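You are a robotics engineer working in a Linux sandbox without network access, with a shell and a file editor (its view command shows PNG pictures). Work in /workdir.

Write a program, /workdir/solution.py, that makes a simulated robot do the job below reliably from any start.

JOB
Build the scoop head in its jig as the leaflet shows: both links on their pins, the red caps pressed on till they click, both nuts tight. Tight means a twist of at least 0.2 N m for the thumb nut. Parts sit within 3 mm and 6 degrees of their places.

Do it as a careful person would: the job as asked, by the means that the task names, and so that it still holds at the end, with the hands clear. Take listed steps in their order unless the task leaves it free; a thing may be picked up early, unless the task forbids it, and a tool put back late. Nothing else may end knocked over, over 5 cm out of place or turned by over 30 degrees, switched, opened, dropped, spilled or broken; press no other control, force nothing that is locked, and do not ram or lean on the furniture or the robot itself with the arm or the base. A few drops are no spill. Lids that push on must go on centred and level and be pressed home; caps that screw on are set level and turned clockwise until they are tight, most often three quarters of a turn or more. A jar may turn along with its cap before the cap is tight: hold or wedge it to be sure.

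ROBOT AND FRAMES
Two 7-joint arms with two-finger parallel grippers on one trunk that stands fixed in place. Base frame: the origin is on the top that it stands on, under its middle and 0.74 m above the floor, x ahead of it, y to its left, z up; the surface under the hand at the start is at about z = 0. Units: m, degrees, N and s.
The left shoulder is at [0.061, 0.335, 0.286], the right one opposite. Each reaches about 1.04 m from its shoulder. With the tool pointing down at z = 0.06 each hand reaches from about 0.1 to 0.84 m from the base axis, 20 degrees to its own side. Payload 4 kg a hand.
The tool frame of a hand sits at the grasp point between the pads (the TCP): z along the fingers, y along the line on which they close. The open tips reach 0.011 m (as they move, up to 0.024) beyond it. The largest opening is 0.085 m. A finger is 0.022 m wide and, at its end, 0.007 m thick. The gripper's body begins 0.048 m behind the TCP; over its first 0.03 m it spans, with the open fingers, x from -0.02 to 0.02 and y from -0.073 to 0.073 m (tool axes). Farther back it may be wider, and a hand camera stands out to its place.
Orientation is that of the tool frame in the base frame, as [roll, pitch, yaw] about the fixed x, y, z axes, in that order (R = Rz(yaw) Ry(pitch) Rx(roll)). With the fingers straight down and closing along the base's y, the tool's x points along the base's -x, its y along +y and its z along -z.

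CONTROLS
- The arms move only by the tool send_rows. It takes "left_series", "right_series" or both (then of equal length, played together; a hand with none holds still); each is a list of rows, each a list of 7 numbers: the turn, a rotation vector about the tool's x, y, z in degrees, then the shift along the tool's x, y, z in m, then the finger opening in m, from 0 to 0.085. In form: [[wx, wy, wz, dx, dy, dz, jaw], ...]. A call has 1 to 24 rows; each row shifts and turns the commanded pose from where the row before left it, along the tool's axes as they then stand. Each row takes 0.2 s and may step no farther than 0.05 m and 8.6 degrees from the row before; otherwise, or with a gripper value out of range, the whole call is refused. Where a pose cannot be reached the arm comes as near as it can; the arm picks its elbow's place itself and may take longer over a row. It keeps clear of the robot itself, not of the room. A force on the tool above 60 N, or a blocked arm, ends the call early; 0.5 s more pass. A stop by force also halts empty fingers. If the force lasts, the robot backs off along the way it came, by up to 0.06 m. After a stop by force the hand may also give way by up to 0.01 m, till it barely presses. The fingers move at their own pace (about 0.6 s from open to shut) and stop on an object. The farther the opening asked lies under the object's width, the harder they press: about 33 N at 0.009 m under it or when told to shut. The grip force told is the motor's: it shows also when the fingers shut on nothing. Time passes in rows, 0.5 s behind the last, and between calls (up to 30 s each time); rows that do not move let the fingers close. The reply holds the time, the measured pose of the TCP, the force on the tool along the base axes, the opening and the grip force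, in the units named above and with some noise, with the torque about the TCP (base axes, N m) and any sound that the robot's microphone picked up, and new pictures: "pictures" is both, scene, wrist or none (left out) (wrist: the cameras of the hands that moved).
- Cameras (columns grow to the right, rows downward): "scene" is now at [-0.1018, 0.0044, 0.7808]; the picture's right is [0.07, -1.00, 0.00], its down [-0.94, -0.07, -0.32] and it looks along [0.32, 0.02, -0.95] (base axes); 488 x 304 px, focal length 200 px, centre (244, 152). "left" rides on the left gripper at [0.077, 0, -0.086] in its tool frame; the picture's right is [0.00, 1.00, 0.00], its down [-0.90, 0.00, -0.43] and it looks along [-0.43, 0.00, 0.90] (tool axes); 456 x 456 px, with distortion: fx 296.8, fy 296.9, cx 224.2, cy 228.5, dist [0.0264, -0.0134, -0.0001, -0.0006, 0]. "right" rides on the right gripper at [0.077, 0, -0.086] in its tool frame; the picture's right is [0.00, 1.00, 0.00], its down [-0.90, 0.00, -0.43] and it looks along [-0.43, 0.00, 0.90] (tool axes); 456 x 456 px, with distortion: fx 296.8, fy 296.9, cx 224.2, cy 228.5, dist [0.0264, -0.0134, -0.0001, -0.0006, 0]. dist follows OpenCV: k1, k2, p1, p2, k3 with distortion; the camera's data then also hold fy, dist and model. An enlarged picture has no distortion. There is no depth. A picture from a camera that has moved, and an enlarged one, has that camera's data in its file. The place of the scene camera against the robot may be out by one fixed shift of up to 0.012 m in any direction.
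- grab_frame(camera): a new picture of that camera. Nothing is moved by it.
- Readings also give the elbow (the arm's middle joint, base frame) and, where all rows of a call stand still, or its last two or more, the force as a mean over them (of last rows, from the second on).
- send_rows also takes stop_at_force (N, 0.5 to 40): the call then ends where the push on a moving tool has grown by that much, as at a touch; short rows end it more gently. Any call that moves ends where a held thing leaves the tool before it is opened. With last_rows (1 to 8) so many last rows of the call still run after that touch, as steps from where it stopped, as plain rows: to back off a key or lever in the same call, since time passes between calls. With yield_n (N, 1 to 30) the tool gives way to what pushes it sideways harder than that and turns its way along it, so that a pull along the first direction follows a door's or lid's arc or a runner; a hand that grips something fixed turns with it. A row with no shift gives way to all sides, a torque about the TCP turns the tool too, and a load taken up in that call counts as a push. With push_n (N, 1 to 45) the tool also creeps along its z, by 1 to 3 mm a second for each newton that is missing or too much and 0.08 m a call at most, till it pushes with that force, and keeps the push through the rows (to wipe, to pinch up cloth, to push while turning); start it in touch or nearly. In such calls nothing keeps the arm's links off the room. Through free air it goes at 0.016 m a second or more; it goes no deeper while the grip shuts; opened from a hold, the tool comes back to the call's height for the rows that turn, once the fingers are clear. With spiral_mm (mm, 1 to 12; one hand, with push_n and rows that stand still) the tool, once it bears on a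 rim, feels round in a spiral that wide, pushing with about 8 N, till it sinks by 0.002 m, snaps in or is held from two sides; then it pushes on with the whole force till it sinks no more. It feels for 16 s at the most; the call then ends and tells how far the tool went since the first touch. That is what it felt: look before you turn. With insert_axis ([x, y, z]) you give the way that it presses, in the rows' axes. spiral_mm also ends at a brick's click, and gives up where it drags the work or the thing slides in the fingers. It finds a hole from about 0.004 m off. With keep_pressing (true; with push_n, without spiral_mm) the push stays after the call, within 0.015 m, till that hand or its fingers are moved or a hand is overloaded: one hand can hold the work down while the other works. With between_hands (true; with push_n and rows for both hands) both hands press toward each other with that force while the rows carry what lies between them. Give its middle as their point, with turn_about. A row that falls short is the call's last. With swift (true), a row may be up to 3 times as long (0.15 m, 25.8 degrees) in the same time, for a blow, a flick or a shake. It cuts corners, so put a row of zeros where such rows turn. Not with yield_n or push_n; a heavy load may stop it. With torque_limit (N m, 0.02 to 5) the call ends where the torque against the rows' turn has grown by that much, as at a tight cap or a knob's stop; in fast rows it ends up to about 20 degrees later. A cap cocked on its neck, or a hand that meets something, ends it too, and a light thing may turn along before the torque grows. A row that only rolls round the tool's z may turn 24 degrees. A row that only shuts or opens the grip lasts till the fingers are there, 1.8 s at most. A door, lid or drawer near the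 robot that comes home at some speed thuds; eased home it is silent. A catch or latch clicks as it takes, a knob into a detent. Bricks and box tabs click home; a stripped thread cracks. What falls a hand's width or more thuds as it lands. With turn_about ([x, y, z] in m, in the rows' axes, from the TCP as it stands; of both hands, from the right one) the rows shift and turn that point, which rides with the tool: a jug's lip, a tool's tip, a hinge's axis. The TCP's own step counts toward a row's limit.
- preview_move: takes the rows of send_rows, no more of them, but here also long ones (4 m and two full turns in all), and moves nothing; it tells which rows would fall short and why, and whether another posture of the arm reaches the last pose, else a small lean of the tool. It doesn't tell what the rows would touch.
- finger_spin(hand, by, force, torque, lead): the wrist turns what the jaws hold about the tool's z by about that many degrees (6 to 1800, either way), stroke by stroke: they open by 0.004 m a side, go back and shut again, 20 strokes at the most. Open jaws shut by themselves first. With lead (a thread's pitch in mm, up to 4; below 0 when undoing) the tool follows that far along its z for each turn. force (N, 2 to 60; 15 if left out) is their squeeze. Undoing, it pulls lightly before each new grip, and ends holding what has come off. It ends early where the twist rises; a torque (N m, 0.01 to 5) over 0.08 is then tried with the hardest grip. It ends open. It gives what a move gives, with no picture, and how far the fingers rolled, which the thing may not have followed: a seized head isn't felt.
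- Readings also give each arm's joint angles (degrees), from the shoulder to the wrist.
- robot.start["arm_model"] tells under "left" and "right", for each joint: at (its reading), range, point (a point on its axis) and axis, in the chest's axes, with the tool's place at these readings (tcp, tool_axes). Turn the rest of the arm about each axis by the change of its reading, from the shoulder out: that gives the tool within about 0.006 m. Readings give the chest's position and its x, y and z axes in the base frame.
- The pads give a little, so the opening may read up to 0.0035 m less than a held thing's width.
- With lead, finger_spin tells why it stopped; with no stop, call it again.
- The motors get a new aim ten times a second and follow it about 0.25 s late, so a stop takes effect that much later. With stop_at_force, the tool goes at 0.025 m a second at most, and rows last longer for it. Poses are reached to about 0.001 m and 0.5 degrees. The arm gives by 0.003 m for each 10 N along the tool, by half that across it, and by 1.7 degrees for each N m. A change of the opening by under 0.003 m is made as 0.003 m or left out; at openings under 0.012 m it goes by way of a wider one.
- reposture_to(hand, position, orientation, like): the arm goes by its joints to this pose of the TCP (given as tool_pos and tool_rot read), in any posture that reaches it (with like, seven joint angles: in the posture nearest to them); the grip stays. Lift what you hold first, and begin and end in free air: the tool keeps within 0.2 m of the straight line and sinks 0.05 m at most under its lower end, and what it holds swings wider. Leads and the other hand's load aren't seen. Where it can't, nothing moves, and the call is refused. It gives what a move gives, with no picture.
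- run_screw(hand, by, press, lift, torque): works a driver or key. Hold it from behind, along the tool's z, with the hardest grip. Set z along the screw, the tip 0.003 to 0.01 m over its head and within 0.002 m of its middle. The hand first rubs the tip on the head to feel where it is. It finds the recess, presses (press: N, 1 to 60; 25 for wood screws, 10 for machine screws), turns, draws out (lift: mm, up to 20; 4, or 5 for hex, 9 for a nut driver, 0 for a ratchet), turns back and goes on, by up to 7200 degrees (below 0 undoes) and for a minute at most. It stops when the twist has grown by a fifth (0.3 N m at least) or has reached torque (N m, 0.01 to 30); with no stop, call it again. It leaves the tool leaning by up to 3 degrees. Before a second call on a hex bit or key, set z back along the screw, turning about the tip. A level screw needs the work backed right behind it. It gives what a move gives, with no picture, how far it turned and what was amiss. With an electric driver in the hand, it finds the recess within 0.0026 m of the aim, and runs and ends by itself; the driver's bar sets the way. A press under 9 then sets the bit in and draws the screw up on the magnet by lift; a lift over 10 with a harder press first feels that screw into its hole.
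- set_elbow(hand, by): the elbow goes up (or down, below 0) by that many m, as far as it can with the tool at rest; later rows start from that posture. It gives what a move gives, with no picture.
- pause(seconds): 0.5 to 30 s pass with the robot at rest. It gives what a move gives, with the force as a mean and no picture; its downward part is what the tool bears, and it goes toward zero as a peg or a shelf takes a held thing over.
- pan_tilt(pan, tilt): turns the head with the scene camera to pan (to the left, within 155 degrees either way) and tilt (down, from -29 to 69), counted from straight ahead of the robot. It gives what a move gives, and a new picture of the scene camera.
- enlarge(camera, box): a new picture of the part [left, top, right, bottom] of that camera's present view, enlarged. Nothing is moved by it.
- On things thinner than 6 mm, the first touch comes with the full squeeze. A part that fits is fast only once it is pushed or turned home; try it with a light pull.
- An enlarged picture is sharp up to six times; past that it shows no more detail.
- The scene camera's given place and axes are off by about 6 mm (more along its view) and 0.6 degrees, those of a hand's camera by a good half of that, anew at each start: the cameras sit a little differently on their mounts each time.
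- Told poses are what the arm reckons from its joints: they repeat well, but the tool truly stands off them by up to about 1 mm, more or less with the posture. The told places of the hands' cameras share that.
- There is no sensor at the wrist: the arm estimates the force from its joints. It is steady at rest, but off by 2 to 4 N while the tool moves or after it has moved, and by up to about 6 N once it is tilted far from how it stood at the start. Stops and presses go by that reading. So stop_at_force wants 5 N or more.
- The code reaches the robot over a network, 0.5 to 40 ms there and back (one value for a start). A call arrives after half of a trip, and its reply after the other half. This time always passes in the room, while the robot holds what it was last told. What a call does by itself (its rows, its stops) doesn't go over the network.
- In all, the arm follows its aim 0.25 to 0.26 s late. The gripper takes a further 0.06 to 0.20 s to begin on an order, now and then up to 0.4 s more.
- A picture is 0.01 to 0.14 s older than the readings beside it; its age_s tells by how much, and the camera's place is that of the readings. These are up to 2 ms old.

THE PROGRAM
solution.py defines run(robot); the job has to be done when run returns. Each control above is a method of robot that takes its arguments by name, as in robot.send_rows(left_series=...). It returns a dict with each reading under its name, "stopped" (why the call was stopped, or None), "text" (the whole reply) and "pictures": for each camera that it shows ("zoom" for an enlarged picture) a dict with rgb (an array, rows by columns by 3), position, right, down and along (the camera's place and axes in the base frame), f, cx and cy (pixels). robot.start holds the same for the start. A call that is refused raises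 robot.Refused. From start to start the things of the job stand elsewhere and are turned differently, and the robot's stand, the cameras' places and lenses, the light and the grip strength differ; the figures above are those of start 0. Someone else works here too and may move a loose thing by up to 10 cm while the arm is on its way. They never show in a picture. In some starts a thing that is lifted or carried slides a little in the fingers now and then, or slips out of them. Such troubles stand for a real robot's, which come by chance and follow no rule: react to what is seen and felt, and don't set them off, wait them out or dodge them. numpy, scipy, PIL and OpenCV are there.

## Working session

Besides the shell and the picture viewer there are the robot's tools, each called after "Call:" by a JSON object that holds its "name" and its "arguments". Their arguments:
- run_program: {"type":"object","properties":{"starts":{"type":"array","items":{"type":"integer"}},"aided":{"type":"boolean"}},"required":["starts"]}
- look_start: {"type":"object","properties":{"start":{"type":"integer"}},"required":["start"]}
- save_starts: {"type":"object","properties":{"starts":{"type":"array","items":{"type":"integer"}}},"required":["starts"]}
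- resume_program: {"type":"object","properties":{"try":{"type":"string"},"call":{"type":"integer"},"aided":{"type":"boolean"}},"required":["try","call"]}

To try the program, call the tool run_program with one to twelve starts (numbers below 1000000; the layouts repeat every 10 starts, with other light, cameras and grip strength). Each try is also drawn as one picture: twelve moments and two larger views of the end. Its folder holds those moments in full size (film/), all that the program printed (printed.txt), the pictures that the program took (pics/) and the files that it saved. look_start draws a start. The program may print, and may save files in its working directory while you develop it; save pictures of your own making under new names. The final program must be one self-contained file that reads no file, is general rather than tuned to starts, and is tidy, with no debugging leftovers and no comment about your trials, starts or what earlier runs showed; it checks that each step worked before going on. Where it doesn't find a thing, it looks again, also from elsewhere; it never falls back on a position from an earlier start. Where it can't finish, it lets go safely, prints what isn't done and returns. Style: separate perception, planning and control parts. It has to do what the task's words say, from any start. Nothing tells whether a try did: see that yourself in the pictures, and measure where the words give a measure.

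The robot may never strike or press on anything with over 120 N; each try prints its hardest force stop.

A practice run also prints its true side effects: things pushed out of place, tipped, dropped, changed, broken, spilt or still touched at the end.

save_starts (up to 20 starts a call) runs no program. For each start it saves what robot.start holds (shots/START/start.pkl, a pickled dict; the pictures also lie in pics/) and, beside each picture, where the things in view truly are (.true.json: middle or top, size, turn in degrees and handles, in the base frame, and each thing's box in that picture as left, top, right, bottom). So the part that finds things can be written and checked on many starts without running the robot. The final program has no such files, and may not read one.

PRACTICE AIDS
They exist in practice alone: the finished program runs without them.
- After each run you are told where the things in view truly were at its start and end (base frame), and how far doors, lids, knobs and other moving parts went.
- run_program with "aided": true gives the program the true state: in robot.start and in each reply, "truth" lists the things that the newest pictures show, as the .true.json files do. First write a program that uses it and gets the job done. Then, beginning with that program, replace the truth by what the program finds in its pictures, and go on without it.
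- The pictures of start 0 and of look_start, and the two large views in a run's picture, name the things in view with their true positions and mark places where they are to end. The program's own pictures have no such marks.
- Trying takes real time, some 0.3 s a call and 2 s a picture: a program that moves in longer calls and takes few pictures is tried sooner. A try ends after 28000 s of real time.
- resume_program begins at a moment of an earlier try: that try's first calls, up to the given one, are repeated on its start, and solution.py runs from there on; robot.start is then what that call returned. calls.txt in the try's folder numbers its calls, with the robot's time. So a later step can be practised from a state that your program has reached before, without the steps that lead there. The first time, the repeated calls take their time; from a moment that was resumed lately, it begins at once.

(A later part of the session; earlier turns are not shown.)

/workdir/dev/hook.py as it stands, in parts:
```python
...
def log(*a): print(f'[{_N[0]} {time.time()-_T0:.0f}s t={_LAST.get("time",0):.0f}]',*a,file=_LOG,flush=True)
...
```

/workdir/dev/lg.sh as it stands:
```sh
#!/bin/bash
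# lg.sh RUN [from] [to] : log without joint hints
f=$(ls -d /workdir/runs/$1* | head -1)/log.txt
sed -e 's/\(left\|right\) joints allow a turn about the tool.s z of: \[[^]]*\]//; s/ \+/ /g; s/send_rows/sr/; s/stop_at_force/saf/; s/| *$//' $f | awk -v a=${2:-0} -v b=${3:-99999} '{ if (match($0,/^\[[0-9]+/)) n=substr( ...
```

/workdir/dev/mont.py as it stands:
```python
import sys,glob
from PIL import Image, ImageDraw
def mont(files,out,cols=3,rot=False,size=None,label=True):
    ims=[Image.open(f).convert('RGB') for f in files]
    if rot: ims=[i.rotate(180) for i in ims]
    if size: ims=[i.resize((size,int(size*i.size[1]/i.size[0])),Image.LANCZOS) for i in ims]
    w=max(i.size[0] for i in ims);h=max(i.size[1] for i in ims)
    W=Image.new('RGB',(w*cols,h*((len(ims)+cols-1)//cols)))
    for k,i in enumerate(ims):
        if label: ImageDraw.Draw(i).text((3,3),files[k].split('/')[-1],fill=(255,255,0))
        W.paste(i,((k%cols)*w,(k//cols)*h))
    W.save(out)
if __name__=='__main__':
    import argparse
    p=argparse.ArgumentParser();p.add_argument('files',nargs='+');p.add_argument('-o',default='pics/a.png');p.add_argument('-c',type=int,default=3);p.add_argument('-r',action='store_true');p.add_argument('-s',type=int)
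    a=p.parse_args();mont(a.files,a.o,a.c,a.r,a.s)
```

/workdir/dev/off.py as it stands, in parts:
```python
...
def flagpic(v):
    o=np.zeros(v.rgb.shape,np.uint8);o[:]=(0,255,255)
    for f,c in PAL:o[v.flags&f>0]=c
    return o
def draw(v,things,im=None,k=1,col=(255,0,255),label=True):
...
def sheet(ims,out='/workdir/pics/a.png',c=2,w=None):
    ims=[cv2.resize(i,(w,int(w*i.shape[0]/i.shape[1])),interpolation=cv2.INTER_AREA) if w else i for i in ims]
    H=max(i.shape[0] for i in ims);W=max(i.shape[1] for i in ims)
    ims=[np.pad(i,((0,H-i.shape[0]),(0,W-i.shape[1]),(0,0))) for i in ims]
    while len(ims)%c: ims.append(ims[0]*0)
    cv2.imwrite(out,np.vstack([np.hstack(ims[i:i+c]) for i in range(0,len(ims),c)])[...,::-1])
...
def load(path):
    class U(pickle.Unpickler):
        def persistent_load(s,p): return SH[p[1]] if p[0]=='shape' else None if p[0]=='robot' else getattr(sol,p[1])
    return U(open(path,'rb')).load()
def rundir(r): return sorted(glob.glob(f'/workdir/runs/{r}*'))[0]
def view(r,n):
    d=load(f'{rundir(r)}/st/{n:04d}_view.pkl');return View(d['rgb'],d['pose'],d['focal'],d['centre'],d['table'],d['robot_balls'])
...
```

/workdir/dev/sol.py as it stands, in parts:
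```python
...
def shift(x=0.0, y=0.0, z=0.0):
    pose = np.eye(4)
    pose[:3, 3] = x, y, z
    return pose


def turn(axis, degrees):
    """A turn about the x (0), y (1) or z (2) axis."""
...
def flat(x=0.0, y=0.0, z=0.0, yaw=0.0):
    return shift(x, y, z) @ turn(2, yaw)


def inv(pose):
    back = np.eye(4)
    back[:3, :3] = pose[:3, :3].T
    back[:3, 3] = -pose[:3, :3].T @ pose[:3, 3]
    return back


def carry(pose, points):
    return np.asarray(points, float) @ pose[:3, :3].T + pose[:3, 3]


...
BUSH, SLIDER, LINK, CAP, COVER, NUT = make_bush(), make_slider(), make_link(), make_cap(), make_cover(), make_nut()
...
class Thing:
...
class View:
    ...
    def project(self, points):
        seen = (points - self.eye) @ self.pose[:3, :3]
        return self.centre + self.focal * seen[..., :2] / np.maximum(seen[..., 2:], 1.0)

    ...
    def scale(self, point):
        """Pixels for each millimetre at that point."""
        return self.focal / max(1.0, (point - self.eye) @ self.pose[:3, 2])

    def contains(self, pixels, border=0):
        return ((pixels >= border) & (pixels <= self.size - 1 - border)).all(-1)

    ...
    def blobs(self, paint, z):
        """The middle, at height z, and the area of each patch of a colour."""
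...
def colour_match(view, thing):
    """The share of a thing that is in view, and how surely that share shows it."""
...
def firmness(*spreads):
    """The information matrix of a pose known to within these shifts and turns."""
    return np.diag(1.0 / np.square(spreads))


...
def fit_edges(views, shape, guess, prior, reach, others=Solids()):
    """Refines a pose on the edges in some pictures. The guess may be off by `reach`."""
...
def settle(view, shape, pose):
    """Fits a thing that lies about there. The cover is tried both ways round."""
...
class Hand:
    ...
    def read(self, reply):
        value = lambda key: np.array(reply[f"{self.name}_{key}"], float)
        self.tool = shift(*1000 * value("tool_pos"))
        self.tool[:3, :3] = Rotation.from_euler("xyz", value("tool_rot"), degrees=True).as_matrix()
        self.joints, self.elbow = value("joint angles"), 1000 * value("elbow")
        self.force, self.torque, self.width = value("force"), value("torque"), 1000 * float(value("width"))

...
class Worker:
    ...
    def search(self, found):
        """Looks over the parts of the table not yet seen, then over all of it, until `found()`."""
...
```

View /workdir/pics/a.png

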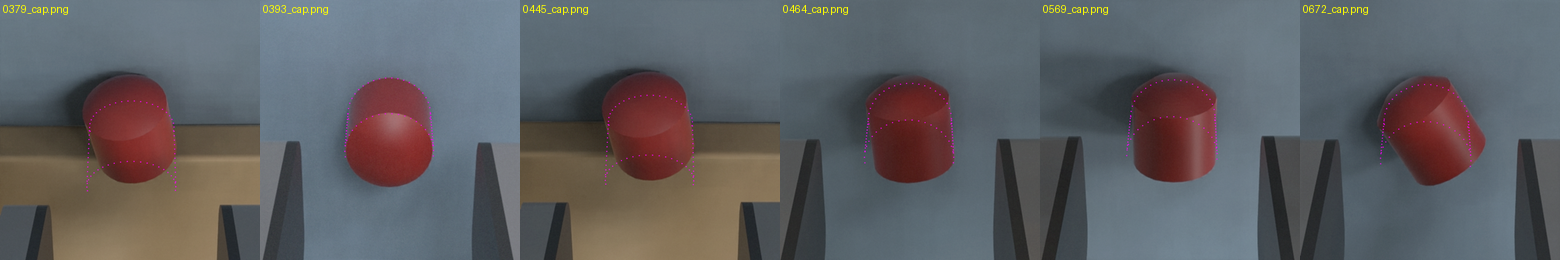

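```bash
cd /workdir; echo 33; W=210 dev/lg.sh 024_start33 186 226 | grep -v 'choose (\|search\| \. ' | cut -c1-230; echo; echo 35;  W=330 dev/lg.sh 024_start35 14 42 | grep -v 'choose (\|search\| \. \|fit jig'
```

```text
33
[187 321s t=239] fit jig [187] (424.9,-73.5,0.2 yaw 0.1 lean 0.0) d [-0.36 -0.04 0.03 -0.01 0. 0.01] sup 0.94
[187 321s t=239] fit left jaw [187] (424.7,-59.3,21.6 yaw 1.3 lean 0.1) d [0. 0. 0. 0. 0. 0.] sup 0.0
[187 321s t=239] fit right jaw [187] (424.8,-87.5,21.6 yaw 1.5 lean 0.0) d [0. 0. 0. 0. 0. 0.] sup 0.0
[187 322s t=239] fit slider [187] (381.1,-72.9,52.2 yaw -0.0 lean 0.0) d [ 1.25 0.67 0.03 -0. 0. -0.13] sup 0.96
[187 322s t=239] fit slider [187] (381.1,-72.8,52.9 yaw 0.0 lean 0.1) d [-0.01 0.09 0.69 -0. 0.08 0.08] sup 0.96
[187 322s t=239] === STEP left link
[187 322s t=239] choose -> left link at (70.0,-223.8,14.0 yaw 3.5 lean 0.2) grasp (90.5,-222.6,40.6 yaw 3.6 lean 134.8) open 23.4 merit -4 direct False goal (212.9,-63.7,0.0 yaw 90.0 lean 0.0) 0.5s
[187 322s t=239] calibrate left
[187 322s t=239] make_way right 
[190 327s t=245] fit jig [190] (443.5,-77.2,4.0 yaw 0.2 lean 0.4) d [ 1.71 -5.67 3.98 -0.41 0.09 -3.42] sup 0.67
[193 333s t=253] fit jig [193] (441.7,-75.1,10.9 yaw 0.4 lean 0.8) d [-1.88 2.02 6.92 1.18 -0.19 0.18] sup 0.46
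[195 336s t=256] fit jig [195] (441.9,-73.1,12.8 yaw 0.2 lean 2.0) d [ 0.3 2.07 1.88 1.19 -0.32 -0.16] sup 0.42
[197 339s t=259] fit jig [197] (442.1,-72.0,20.3 yaw 0.2 lean 1.0) d [ 0.52 3.22 9.38 0.23 0.39 -0.18] sup 0.44
[197 339s t=259] calib [-2.92 -1.32 4.85 -0.12 0.32 -0.18] (445.7,-76.4,0.1 yaw 0.5 lean 0.1) [array([ 0.01, -0.05, -1.12, -0.22, 0.15, -0.02]), array([-1.85, 2.09, 5.74, 0.51, 0.11, -0.02])]
[197 339s t=259] look_at_part left 
[201 346s t=266] update 0.1 s cap 746,16,-0; board 796,-101,0; link 800,-158,14; cover 566,62,-0; nut 662,49,0; board 67,-163,-1; cap -107,-102,-1; link 83,-219,16
[201 347s t=266] choose -> left link at (83.1,-219.2,15.8 yaw 4.3 lean 0.7) grasp (98.0,-218.1,44.0 yaw 4.3 lean 154.3) open 23.4 merit 6 direct False goal (212.8,-123.7,0.0 yaw 90.0 lean 0.0) 0.3s
[201 347s t=266] pick left 
[201 347s t=266] !! Trouble no way was found for the left arm
[201 347s t=266] === STEP left link
[201 347s t=266] choose -> right link at (800.0,-158.2,13.8 yaw 3.1 lean 0.2) grasp (786.7,-159.1,41.9 yaw 3.1 lean 165.1) open 23.4 merit 14 direct False goal (612.9,-84.7,0.0 yaw 60.0 lean 0.0) 0.3s
[201 347s t=266] look_at_part right 
[201 347s t=266] make_way left 
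[206 359s t=279] update 0.1 s cover 566,62,-0; nut 662,49,0; board 67,-163,-1; cap -107,-102,-1; link 83,-219,16; board 797,-103,-1; link 800,-160,15; cap 749,18,-1
[206 359s t=279] choose -> right link at (799.7,-159.6,14.6 yaw 2.9 lean 0.0) grasp (786.4,-160.3,42.6 yaw 2.8 lean 165.0) open 23.4 merit 14 direct False goal (612.8,-124.7,0.0 yaw 60.0 lean 0.0) 0.2s
[206 359s t=279] pick right 
[209 363s t=283] fit link [206, 209] (800.0,-159.8,1.2 yaw 3.1 lean 0.0) d [ 0.89 -0.19 1.22 -0. 0. 0.25] sup 0.59
[209 363s t=283] fit link [206, 209] (799.6,-159.5,9.3 yaw 3.0 lean 0.0) d [ 0.24 0.08 1.32 -0. -0. 0.15] sup 0.66
[209 363s t=283] fit link [206, 209] (799.4,-159.5,15.0 yaw 2.9 lean 0.0) d [-0.3 0.1 0.04 0. -0. 0.08] sup 1.0
[214 368s t=289] put_down right (612.8,-124.7,0.0 yaw 60.0 lean 0.0)
[216 373s t=291] look_at_load right
[217 374s t=291] fit link [217] (613.7,-125.2,112.4 yaw 59.7 lean 0.1) d [ 0.21 -0.37 0.02 0.02 -0.11 -0.13] sup 0.97
[217 374s t=291] update 0.1 s cover 566,62,-0; nut 662,49,0; board 67,-163,-1; cap -107,-102,-1; link 83,-219,16; cap 749,18,-1; board 794,-100,-0
[223 385s t=300] choose -> right link at (612.8,-124.7,0.0 yaw 60.0 lean 0.0) grasp (607.3,-134.3,26.0 yaw 60.0 lean 180.0) open 23.4 merit 34 direct True goal (433.0,-52.3,61.2 yaw 21.0 lean 0.1) 0.1s
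[223 385s t=300] look_at_part right 
[225 387s t=301] update 0.1 s cover 566,62,-0; nut 662,49,0; board 67,-163,-1; cap -107,-102,-1; link 83,-219,16; cap 749,18,-1; board 794,-100,-0; link 614,-124,-0
[225 387s t=301] choose -> right link at (613.9,-124.0,-0.2 yaw 60.3 lean 0.1) grasp (608.4,-133.6,25.8 yaw 60.3 lean 179.9) open 23.4 merit 34 direct True goal (433.0,-52.3,61.2 yaw 21.0 lean 0.1) 0.0s
[225 387s t=301] pick right 

35
[16 9s t=0] fit leaflet [16] (521.7,-150.8,-1.8 yaw -98.5 lean 0.4) d [ 4.7 -5.54 -1.84 -0.36 -0.06 1.48] sup 1.0
[16 11s t=0] update 1.9 s board 357,180,-3; slider 317,-0,-1; right jaw 121,114,-1; link 302,200,15; cap 341,-344,-0; cap 162,280,-0; nut 383,132,8; bush 78,201,-1; cover 236,-413,-0; bush 29,-526,0; nut 693,-693,0
[16 12s t=0] === STEP left jaw
[19 19s t=8] update 0.5 s board 357,180,-3; slider 317,-0,-1; right jaw 121,114,-1; link 302,200,15; cap 162,280,-0; bush 29,-526,0; nut 693,-693,0; board 277,-617,-2; left jaw 73,-501,-2; nut 282,-616,8; cap 353,-339,-0; link 217,-627,16; bush 135,-363,-0; cover 266,-418,0
[19 20s t=8] choose -> left left jaw at (101.3,-469.5,-1.7 yaw -145.0 lean 0.4) grasp (110.1,-463.4,53.0 yaw -145.0 lean 144.6) open 30.0 merit -7 direct False goal (108.7,-194.2,0.0 yaw 180.0 lean 0.0) 0.5s
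[19 20s t=8] calibrate left
[29 40s t=26] calib [ 3.16 -0.78 -9.62 0.37 -0.05 0.26] (227.2,-224.8,-0.2 yaw -89.7 lean 0.0) [array([ 0.08, 0.17, -0.13, 0.07, 0.03, 0.04]), array([-0.01, -0.13, -0.08, 0.07, -0.06, -0.04]), array([-0.08, -0.02, 0.08, -0.14, -0.02, -0.01])]
[29 40s t=26] look_at_part left 
[29 41s t=26] make_way right 
[35 53s t=39] update 0.3 s board 364,188,-3; slider 325,8,-1; right jaw 129,122,-1; link 310,208,15; cap 169,288,-0; bush 37,-518,0; nut 701,-685,0; board 285,-608,-2; nut 290,-608,8; cap 361,-330,-0; bush 143,-355,-0; cover 274,-410,0; left jaw 67,-500,-2; link 214,-617,15
[35 54s t=39] choose -> left left jaw at (95.4,-469.0,-1.6 yaw -145.0 lean 0.2) grasp (103.8,-463.3,53.3 yaw -144.9 lean 145.1) open 30.0 merit -8 direct False goal (106.2,-186.6,0.0 yaw -150.0 lean 0.0) 0.6s
[35 54s t=39] look_at_part left 
[37 57s t=41] update 0.3 s board 364,188,-3; slider 325,8,-1; right jaw 129,122,-1; link 310,208,15; cap 169,288,-0; bush 37,-518,0; nut 701,-685,0; board 285,-608,-2; nut 290,-608,8; cap 361,-330,-0; cover 274,-410,0; left jaw 67,-500,-2; bush 130,-358,0; link 208,-613,15
[37 57s t=41] choose -> left left jaw at (95.1,-468.8,-1.6 yaw -144.8 lean 0.3) grasp (103.5,-463.1,53.2 yaw -144.7 lean 145.2) open 30.0 merit -9 direct False goal (116.4,-186.0,0.0 yaw 180.0 lean 0.0) 0.6s
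[37 57s t=41] look_at_part left 
[39 60s t=43] update 0.2 s board 364,188,-3; slider 325,8,-1; right jaw 129,122,-1; link 310,208,15; cap 169,288,-0; bush 37,-518,0; nut 701,-685,0; board 285,-608,-2; nut 290,-608,8; cap 361,-330,-0; cover 274,-410,0; bush 130,-358,0; left jaw 67,-500,-2; link 211,-611,15
[39 60s t=43] choose -> left left jaw at (95.2,-468.9,-1.6 yaw -144.9 lean 0.2) grasp (103.6,-463.1,53.3 yaw -144.8 lean 145.2) open 30.0 merit -9 direct False goal (106.2,-186.6,0.0 yaw -150.0 lean 0.0) 0.5s
[39 60s t=43] look_at_part left 
[41 63s t=44] update 0.3 s board 364,188,-3; slider 325,8,-1; right jaw 129,122,-1; link 310,208,15; cap 169,288,-0; bush 37,-518,0; nut 701,-685,0; board 285,-608,-2; nut 290,-608,8; cap 361,-330,-0; cover 274,-410,0; bush 130,-358,0; left jaw 67,-500,-1; link 211,-612,15
[41 64s t=44] choose -> left left jaw at (95.2,-468.9,-1.2 yaw -144.9 lean 0.2) grasp (103.6,-463.1,53.7 yaw -144.8 lean 145.1) open 30.0 merit -9 direct False goal (106.2,-186.6,0.0 yaw -150.0 lean 0.0) 0.6s
[41 64s t=44] look_at_part left 
```

```bash
cd /workdir; echo 34; W=250 dev/lg.sh 024_start34 575 740 | grep  'choose ->\|update\|!!' | sed 's/ goal.*//; s/open.*merit/merit/' | awk 'NR<=22'; echo 31; W=250 dev/lg.sh 024_start31 445 640 | grep  'choose ->\|update\|!!' | sed 's/ goal.*//; s/open.*merit/merit/' | awk 'NR<=30'
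```

```text
34
[575 952s t=676] update 0.1 s board 227,-516,-1; board 243,297,0; nut 140,-372,-1
[575 952s t=676] !! Trouble the nut is not where it was
[580 956s t=682] update 0.2 s board 227,-516,-1; board 245,297,0
[582 960s t=686] update 0.0 s board 227,-516,-1; board 245,297,0
[584 962s t=689] update 0.0 s board 245,297,0; board 229,-513,0; nut 138,-377,1
[584 964s t=689] choose -> right nut at (137.5,-377.1,0.6 yaw -0.0 lean 0.1) grasp (144.0,-383.5,31.2 yaw -45.1 lean 135.0) merit -2 direct False
[586 967s t=693] update 0.0 s board 245,297,0; board 229,-513,0; nut 138,-377,1
[586 967s t=693] !! Trouble the nut is not where it was
[593 976s t=708] update 0.0 s board 229,-513,0; board 241,297,0; nut 308,267,8
[593 977s t=708] choose -> right nut at (307.9,267.3,8.2 yaw -0.0 lean 0.2) grasp (307.8,267.3,38.1 yaw -0.0 lean 179.8) merit 37 direct True
[598 983s t=718] update 0.0 s board 229,-513,0; board 242,296,-1; nut 312,268,7
[598 983s t=718] choose -> right nut at (311.9,267.6,7.3 yaw -0.0 lean 0.1) grasp (311.9,267.6,37.1 yaw -75.0 lean 179.9) merit 37 direct True
[623 1175s t=936] !! Trouble the left arm could not make way
[627 1186s t=949] update 0.0 s board 229,-513,0; board 242,296,-1
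[643 1194s t=949] update 0.4 s board 229,-513,0; board 244,297,-1
[647 1200s t=958] update 0.1 s board 244,297,-1; board 228,-515,-1; nut 137,-382,-0
[647 1202s t=958] choose -> right nut at (136.6,-382.2,-0.2 yaw -0.0 lean 0.1) grasp (143.0,-388.7,30.5 yaw -44.9 lean 134.9) merit -2 direct False
[649 1207s t=962] update 0.0 s board 244,297,-1; board 228,-515,-1; nut 137,-382,-0
[649 1207s t=962] !! Trouble the nut is not where it was
[657 1223s t=980] update 0.2 s board 228,-515,-1; board 242,298,0
[660 1230s t=987] update 0.1 s board 228,-515,-1; board 248,285,1; nut 110,-270,-0
[660 1233s t=987] choose -> left nut at (110.5,-270.5,-0.1 yaw 0.0 lean 0.1) grasp (114.8,-266.2,32.2 yaw 45.0 lean 155.0) merit -5 direct False
31
[455 973s t=779] update 0.0 s board 272,-586,-0; board 336,168,0
[462 983s t=795] update 0.0 s board 272,-586,-0; board 331,156,2
[464 986s t=799] update 0.0 s board 272,-586,-0; board 331,156,2
[472 1002s t=817] update 0.1 s board 331,156,2; board 272,-587,-0
[476 1008s t=825] update 0.0 s board 331,156,2; board 272,-587,-0
[480 1015s t=833] update 0.1 s board 331,156,2; board 272,-587,-0
[486 1024s t=844] update 0.1 s board 331,156,2; board 272,-587,-0
[502 1031s t=844] update 0.5 s board 272,-587,-0; board 333,165,-3
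[505 1036s t=852] update 0.1 s board 333,165,-3; board 272,-587,-1; nut 132,-520,1
[505 1039s t=852] choose -> right nut at (132.1,-519.9,0.7 yaw -0.0 lean 0.1) grasp (133.5,-524.7,32.6 yaw -75.0 lean 165.0) merit 10 direct False
[508 1043s t=859] update 0.1 s board 333,165,-3; board 251,-608,-0; nut -80,-379,8
[508 1043s t=859] !! Trouble the nut is not where it was
[508 1046s t=859] choose -> right nut at (-79.6,-378.5,8.2 yaw 0.0 lean 0.0) grasp (-84.9,-381.6,40.5 yaw -150.0 lean 155.0) merit 4 direct False
[510 1050s t=865] update 0.0 s board 333,165,-3; board 251,-608,-0; nut 328,78,8
[510 1050s t=865] !! Trouble the nut is not where it was
[510 1051s t=865] choose -> left nut at (328.0,77.9,8.3 yaw 0.0 lean 0.0) grasp (327.9,77.9,38.2 yaw -75.0 lean 180.0) merit 38 direct True
[512 1053s t=869] update 0.0 s board 251,-608,-0; board 335,168,-1
[512 1053s t=869] !! Trouble the nut is not where it was
[515 1058s t=875] update 0.0 s board 251,-608,-0; board 335,168,-1
[520 1064s t=883] update 0.0 s board 251,-608,-0; board 335,168,-1
[525 1071s t=893] update 0.0 s board 251,-608,-0; board 335,168,-1
[530 1076s t=901] update 0.0 s board 251,-608,-0; board 335,168,-1
[534 1081s t=907] update 0.0 s board 251,-608,-0; board 336,168,-0
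[541 1091s t=924] update 0.1 s board 336,168,-0; board 270,-587,0
[549 1099s t=936] update 0.1 s board 336,168,-0; board 270,-587,0
[555 1107s t=947] update 0.0 s board 336,168,-0; board 270,-587,0
[558 1112s t=954] update 0.1 s board 336,168,-0; board 270,-587,0
[561 1116s t=959] update 0.0 s board 336,168,-0; board 270,-587,0
[568 1124s t=971] update 0.0 s board 336,168,-0; board 270,-587,0; nut 696,-663,-3
[568 1126s t=971] choose -> right nut at (695.7,-663.1,-2.8 yaw -0.0 lean 0.1) grasp (690.7,-663.1,29.1 yaw 180.0 lean 165.0) merit 5 direct False
```

```bash
cd /workdir/dev; cat > _t.py <<'E'
from off import *
ims=[]
def crop(v,im,p,h=45):
    u=v.project(np.array(p,float)).astype(int); h=int(h*v.scale(np.array(p,float)))
    im=np.pad(im,((h,h),(h,h),(0,0))); return cv2.resize(im[u[1]:u[1]+2*h,u[0]:u[0]+2*h],(180,180),interpolation=cv2.INTER_NEAREST)
A=[];Bm=[]
for r,p,ns in (('024_start31',(131,-522,0),range(440,620)),('024_start34',(136,-378,0),range(560,700))):
    k=0
    for n in ns:
        if not os.path.exists(f'{rundir(r)}/st/{n:04d}_view.pkl'): continue
        v=view(r,n); t=Thing(NUT,flat(*p))
        if not v.contains(v.project(t.centre),5) or carry(inv(v.pose),t.centre)[2]<50: continue
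        fit=settle(v,NUT,t.pose)
        bl=[(round(a)) for q,a in v.blobs(DARK,13) if math.dist(q[:2],p[:2])<25]
        print(r,n,'scale',round(v.scale(t.centre),2),np.round(colour_match(v,Thing(NUT,fit.pose)),2).tolist(),'sup',round(fit.support,2),bl)
        k+=1
        if k<=8: A.append(crop(v,(255*(v.rgb/255.)**.6).astype(np.uint8),t.centre));Bm.append(crop(v,flagpic(v),t.centre))
    while len(A)%8: A.append(A[0]*0);Bm.append(A[0]*0)
sheet(A[:8]+Bm[:8]+A[8:]+Bm[8:],c=8)
E
python3 _t.py
```

```text
024_start31 455 scale 0.48 [1.0, 0.69] sup 0.79 [491]
024_start31 502 scale 0.91 [0.0, 0.0] sup 0.0 []
024_start31 505 scale 1.04 [1.0, 0.91] sup 0.6 [766]
024_start31 508 scale 1.33 [1.0, 1.0] sup 0.79 [605]
024_start31 541 scale 0.7 [1.0, 0.91] sup 0.78 [523]
024_start31 588 scale 0.91 [0.0, 0.0] sup 0.0 []
024_start31 590 scale 0.7 [1.0, 0.94] sup 0.7 [601]
024_start31 592 scale 1.32 [1.0, 1.0] sup 0.81 [603]
024_start31 595 scale 8.25 [1.0, 1.0] sup 0.43 [560]
024_start31 604 scale 0.7 [0.0, 0.0] sup 0.0 []
024_start34 566 scale 1.29 [0.16, 0.97] sup 0.72 [190]
024_start34 573 scale 0.56 [1.0, 0.81] sup 0.94 [588]
024_start34 575 scale 1.29 [0.09, 0.98] sup 0.72 [151]
024_start34 584 scale 1.01 [1.0, 0.88] sup 0.6 [680]
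024_start34 586 scale 1.31 [0.16, 1.0] sup 0.76 [206]
024_start34 627 scale 0.74 [0.0, 0.0] sup 0.0 []
024_start34 643 scale 1.06 [0.0, 0.0] sup 0.0 []
024_start34 647 scale 0.71 [0.91, 0.97] sup 0.83 [516]
024_start34 649 scale 1.29 [0.16, 0.97] sup 0.75 [191]
024_start34 657 scale 0.33 [0.0, 0.0] sup 0.0 []
024_start34 666 scale 1.11 [1.0, 0.88] sup 0.73 [657]
024_start34 668 scale 1.31 [0.16, 0.97] sup 0.76 [199]
024_start34 682 scale 0.67 [1.0, 0.72] sup 0.53 [491]
024_start34 686 scale 1.32 [0.06, 0.88] sup 0.76 [152]
```

View /workdir/pics/a.png

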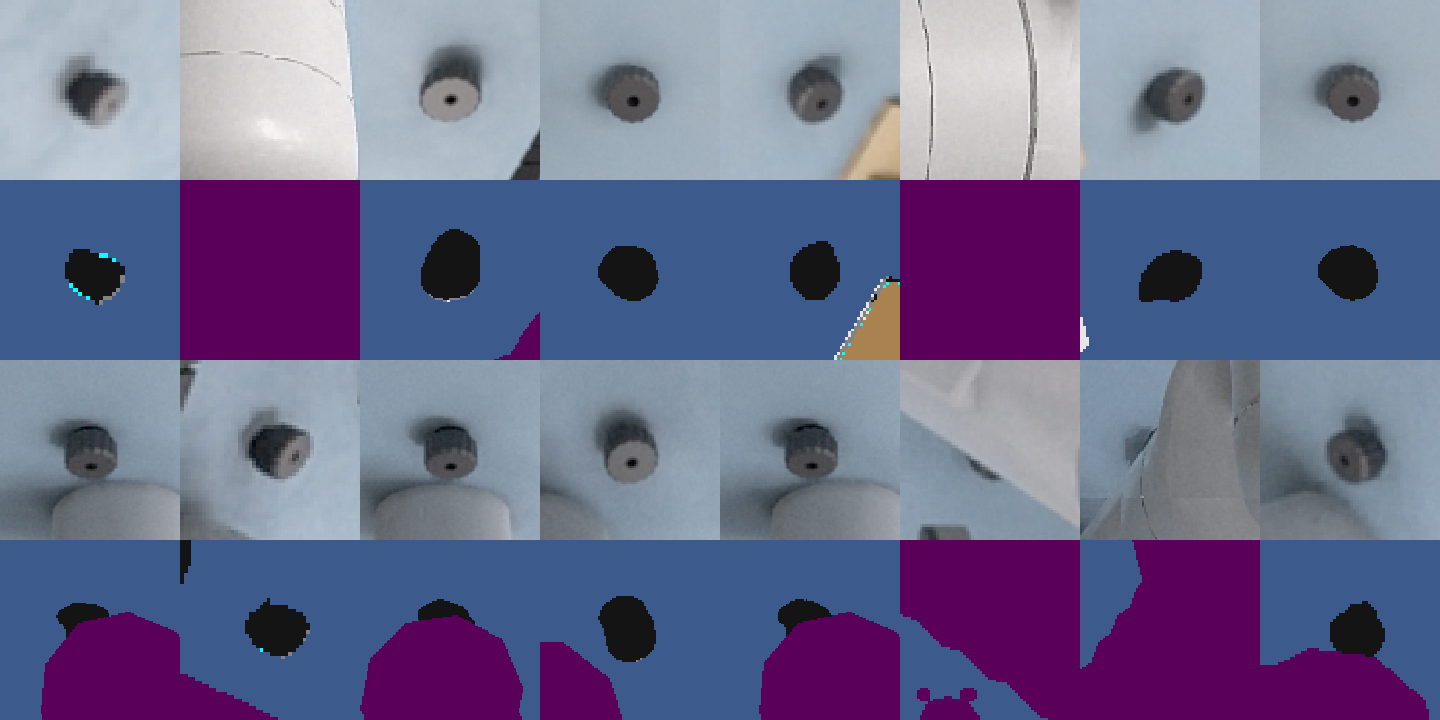

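```bash
cd /workdir/dev; cat > _t.py <<'E'
import re,glob,collections,numpy as np
R=collections.defaultdict(list);S=collections.defaultdict(list)
for d in sorted(glob.glob('/workdir/runs/024_*'))+glob.glob('/workdir/runs/023_start20'):
    L=open(d+'/log.txt').read().split('\n')
    for i,l in enumerate(L):
        if 'look_at_load' in l:
            m=re.search(r'fit (.*?) \[(\d+)\].* d \[(.*)\] sup (.*)',L[i+1])
            v=np.array(m[3].split(),float)
            S[m[1]].append(float(m[4]))
            if abs(v[:3]).max()>1.2 or abs(v[3:]).max()>1.5: R[m[1]].append(f'{d[-2:]}:{m[2]} {v.round(1).tolist()} {m[4]}')
for k,v in S.items(): print(k,len(v),np.percentile(v,[0,10,50,100]).round(2),R[k][:6])
E
python3 _t.py; grep -h -i 'left the tool\|thud\|slid' /workdir/runs/024_*/log.txt | grep -v 'slide_on\|slider' | sed 's/.*|//' | cut -c1-120 | sort | uniq -c; grep -h -o 'heard: [a-z ,]*' /workdir/runs/024_*/log.txt | sort | uniq -c
```

```text
left jaw 10 [0.86 0.88 0.93 0.97] []
right jaw 9 [0.91 0.91 0.95 0.97] []
bush 19 [0.81 0.87 0.95 1.  ] ['37:228 [-1.3, 0.4, -2.2, 0.3, -0.3, -0.0] 0.96', '39:188 [1.3, 0.3, 1.2, 0.0, 0.3, 0.0] 0.92']
slider 8 [0.79 0.79 0.92 0.98] []
link 33 [0.88 0.94 0.97 1.  ] []
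cap 24 [0.37 0.47 0.82 0.96] ['37:475 [-1.3, 0.2, 0.2, 0.1, 0.3, -0.0] 0.44']
cover 28 [0.15 0.19 0.5  0.98] []
nut 13 [0.43 0.48 0.52 0.59] ['31:605 [-1.5, 0.3, -1.6, -0.0, -1.7, 0.0] 0.53']
      1  left joints allow a turn about the tool's z of: [230.0, -270.0] stopped in row 2 (left hand): the held thing left the t
      9 heard: snap
      2 heard: snap stopped in row 
```

```bash
cd /workdir/dev; cat > _t.py <<'E'
import re,glob,collections,numpy as np
R=collections.defaultdict(list);N=collections.defaultdict(list)
for d in sorted(glob.glob('/workdir/runs/024_*'))+glob.glob('/workdir/runs/023_start20'):
    L=open(d+'/log.txt').read().split('\n');step=None;feel=ins=0
    for i,l in enumerate(L):
        if 'push_n' in l: feel+=1
        if re.search(r'\] slide_on',l): ins+=1
        if '=== STEP' in l or i==len(L)-1:
            new=l.split('STEP ')[-1]
            if step and new!=step:
                m=re.search(r'fit (.*?) \[(\d+)\].* d \[(.*)\] sup (.*)',L[i-1])
                if m:
                    v=np.array(m[3].split(),float)
                    R[step].append(f'{np.hypot(*v[:2]):.1f},{v[2]:.1f}/{m[4]}'+(f' f{feel}' if feel else '')+(f' x{ins}' if ins>1 else ''))
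                feel=ins=0
            step=new
for k,v in R.items(): print(k,' | '.join(v))
E
python3 _t.py;  grep -c finger_spin /workdir/runs/024_*/log.txt | tr '\n' ' '; grep -h finger_spin /workdir/runs/024_start38/log.txt | cut -c1-420 | sed 's/left joints allow.*\]//'
```

```text
left jaw 0.3,1.0/0.92 f2 | 0.6,1.3/0.93 | 0.2,0.3/0.93 | 0.1,0.2/0.98 | 0.4,-0.1/0.97 | 0.1,0.8/0.89 | 0.2,0.3/0.97 f1 | 0.3,0.5/0.94 | 0.4,0.3/0.95
right jaw 0.4,0.2/0.96 | 0.9,1.2/0.84 f6 | 0.8,0.1/0.96 f1 | 0.6,0.0/0.95 | 0.9,0.1/0.91 | 0.2,-0.3/0.94 | 0.5,0.2/0.96 | 0.6,0.3/0.92 | 0.2,0.4/0.98
front bush 0.3,-0.8/0.82 | 0.4,-0.5/0.89 | 0.1,-0.8/0.87 | 0.5,-0.6/0.85 | 0.6,-0.6/0.91 | 0.4,-0.7/0.79 | 0.3,-0.5/0.84 | 0.6,-0.3/0.84
back bush 0.5,-0.7/0.94 | 0.5,-0.4/0.82 | 0.2,-0.6/0.86 | 0.7,-0.8/0.89 | 0.4,-0.7/0.83 | 0.2,-0.8/0.76 | 0.0,-0.7/0.88 | 0.3,-0.8/0.9
slider 0.3,0.8/0.9 f6 | 0.1,0.7/0.96 f1 | 0.2,0.5/0.92 | 0.1,0.6/0.94 f10 | 0.4,0.9/0.91 f9 | 0.0,0.4/0.94 | 0.0,0.2/0.96 | 0.4,1.0/0.93
left link 0.3,0.6/0.95 f3 | 0.9,0.9/0.98 | 0.9,0.8/0.96 | 0.9,0.7/0.9 | 0.2,0.8/0.99 | 0.8,1.0/0.97 | 1.4,0.5/1.0 f23 x2
right link 0.4,0.7/0.98 | 0.6,0.8/0.99 | 0.2,0.7/1.0 | 1.2,0.4/0.94 | 0.9,0.8/0.97 | 1.1,0.9/0.98 f1 | 0.2,0.9/0.96
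left cap 0.2,0.4/0.94 | 0.3,0.6/0.87 | 0.6,0.6/0.85 | 0.7,0.7/0.89 | 0.8,0.8/0.95 | 0.8,0.9/0.91 | 0.1,0.8/0.9
right cap 0.5,0.3/0.94 | 0.2,0.3/0.91 | 0.8,0.6/0.84 | 0.3,0.5/0.92 | 0.6,0.3/0.93 | 0.9,0.1/0.87
cover 0.9,-0.9/0.94 | 0.6,-0.5/0.89 f114 x7 | 0.7,-1.1/0.9 f114 x7 | 0.2,-0.8/0.94 f57 x4 | 0.7,-0.7/0.95 | 0.8,-0.6/0.99
front nut 0.5,0.1/0.85 | 0.4,0.1/0.77 | 0.6,0.4/0.78 | 0.4,-0.0/0.84 | 0.7,0.2/0.84 | 0.6,0.1/0.71
/workdir/runs/024_start31/log.txt:6 /workdir/runs/024_start32/log.txt:0 /workdir/runs/024_start33/log.txt:0 /workdir/runs/024_start34/log.txt:3 /workdir/runs/024_start35/log.txt:0 /workdir/runs/024_start36/log.txt:6 /workdir/runs/024_start37/log.txt:0 /workdir/runs/024_start38/log.txt:6 /workdir/runs/024_start39/log.txt:6 [462 816s t=611]   . finger_spin r  {'by': 1800, 'force': 15, 'torque': 0.4, 'lead': 1.0} [227.2 -50.  115.1] [ 179.4   -0.4 -155. ] w 39.3 F [ 3.6  0.1 -1.6] | fingers rolled: 800.0 strokes: 5
[463 902s t=682]   . finger_spin r  {'by': 1800, 'force': 15, 'torque': 0.4, 'lead': 1.0} [227.8 -49.6 112. ] [ 179.4    0.2 -155. ] w 39.3 F [ 1.8  1.  -0.1] | fingers rolled: 900.0 strokes: 6
[464 972s t=750]   . finger_spin r  {'by': 1800, 'force': 15, 'torque': 0.4, 'lead': 1.0} [227.  -50.1 112.3] [-179.9    0.9  -44.6] w 39.6 F [ 1.8  0.1 -0.8] | fingers rolled: 598.0 strokes: 6 stopped: the twist at the wrist rose to the torque asked for
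[492 1055s t=839]   . finger_spin r  {'by': 1800, 'force': 15, 'torque': 0.4, 'lead': 1.0} [227.6   0.4 111.8] [ 179.3   -0.6 -144.9] w 39.9 F [ 1.3  0.9 -1.2] | fingers rolled: 790.0 strokes: 5
[493 1112s t=911]   . finger_spin r  {'by': 1800, 'force': 15, 'torque': 0.4, 'lead': 1.0} [227.   -0.3 110. ] [ 179.5    0.  -144.9] w 39.3 F [-0.2  1.  -1.8] | fingers rolled: 900.0 strokes: 6
[494 1226s t=989]   . finger_spin r  {'by': 1800, 'force': 15, 'torque': 0.4, 'lead': 1.0} [227.   -0.9 109.1] [179.8   0.8 -92.9] w 39.6 F [ 1.7 -0.2 -1.9] | fingers rolled: 650.0 strokes: 7 stopped: it turns too hard, or the strokes slip, at about 0.35 N m
```

```bash
cd /workdir/dev; cat > _t.py <<'E'
from off import *
ims=[]
for r,n in (('024_start38',301),('024_start34',317),('024_start36',316),('024_start31',353)):
    f=sorted(glob.glob(f'{rundir(r)}/st/{n:04d}_fit_cover.pkl'))[0]
    ns,shape,guess,prior,reach,oth,pose=load(f); vs=[view(r,k) for k in ns]
    pose=pose.copy();pose[2,3]=0 if abs(pose[2,3]-8)<3 else pose[2,3]
    pose=guess@shift(z=-guess[2,3])
    flip=shift(*shape.centre)@turn(2,180)@shift(*-shape.centre)
    for v in vs:
        fs=[fit_edges([v],shape,g,firmness(5,5,1.5,.5,.5,3),6) for g in (pose,pose@flip)]
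        print(r,[round(f.support,2) for f in fs],[round(colour_match(v,Thing(shape,f.pose))[1],2) for f in fs])
    ims+=[draw(vs[0],[Thing(shape,pose)]),draw(vs[1],[Thing(shape,fs[1].pose)])]
sheet(ims,c=4,w=400)
E
python3 _t.py
```

```text
024_start38 [0.48, 0.53] [0.71, 0.81]
024_start38 [0.49, 0.44] [0.71, 0.86]
024_start34 [0.49, 0.46] [0.81, 0.71]
024_start34 [0.42, 0.4] [0.81, 0.71]
024_start36 [0.52, 0.5] [0.81, 0.71]
024_start36 [0.5, 0.43] [0.81, 0.71]
024_start31 [0.77, 0.53] [0.85, 0.82]
024_start31 [0.41, 0.4] [0.83, 0.67]
```

View /workdir/pics/a.png

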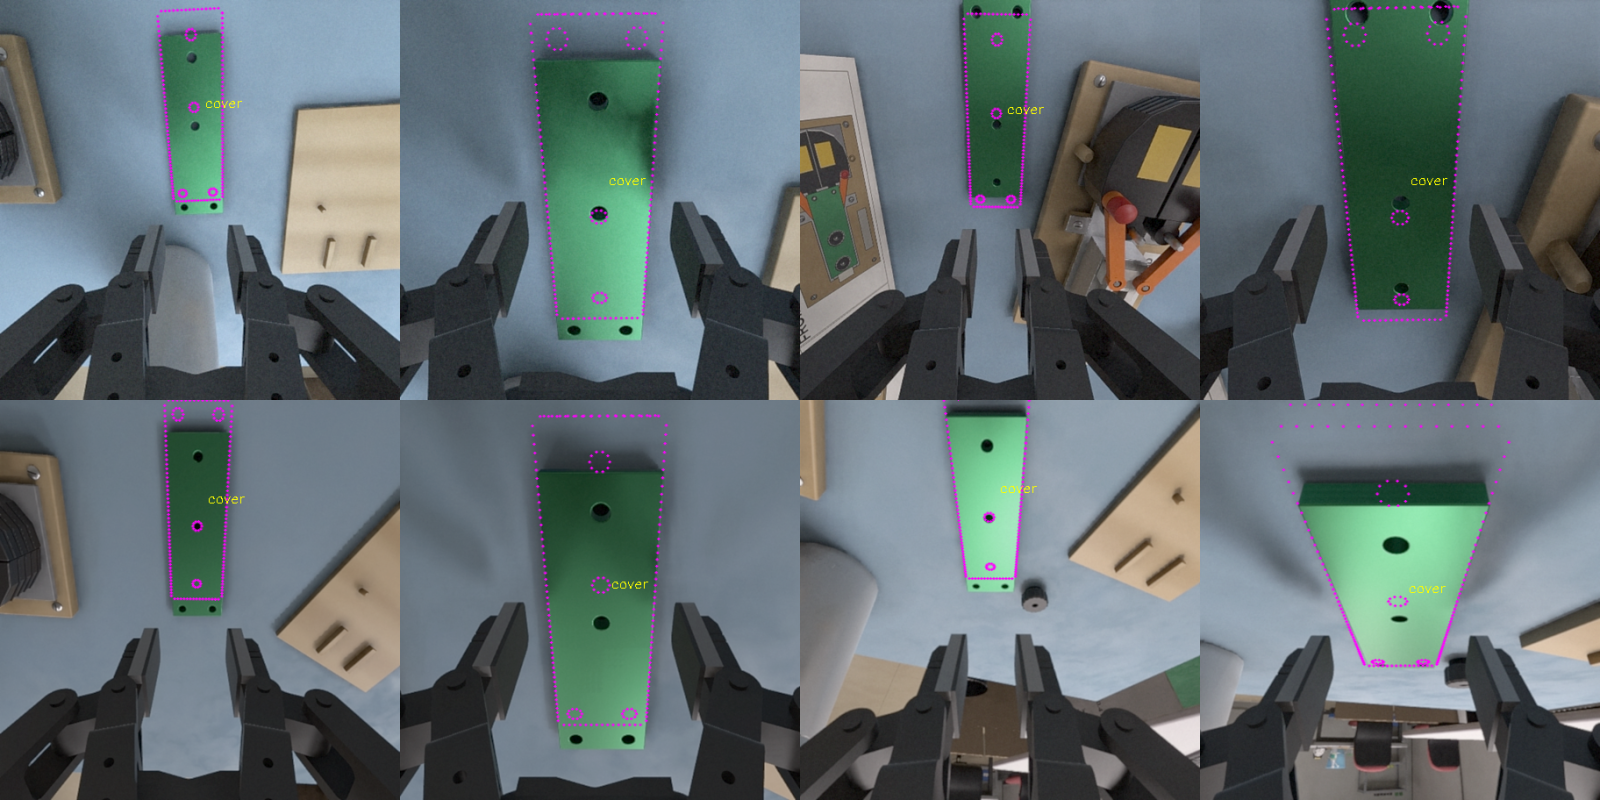

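```bash
cd /workdir/runs; python3 ../dev/mont.py 024_start31/ov/0423_nut.png 024_start31/ov/0595_nut.png 024_start36/ov/0579_nut.png 024_start39/ov/0422_nut.png $(ls 024_start38/ov/*nut.png | sed -n '2p;3p') $(ls 024_start31/ov/0605_nut.png) $(ls 024_start39/ov/*nut.png | tail -1) -c 4 -s 390 -o /workdir/pics/a.png
```

```text
(no output)
```

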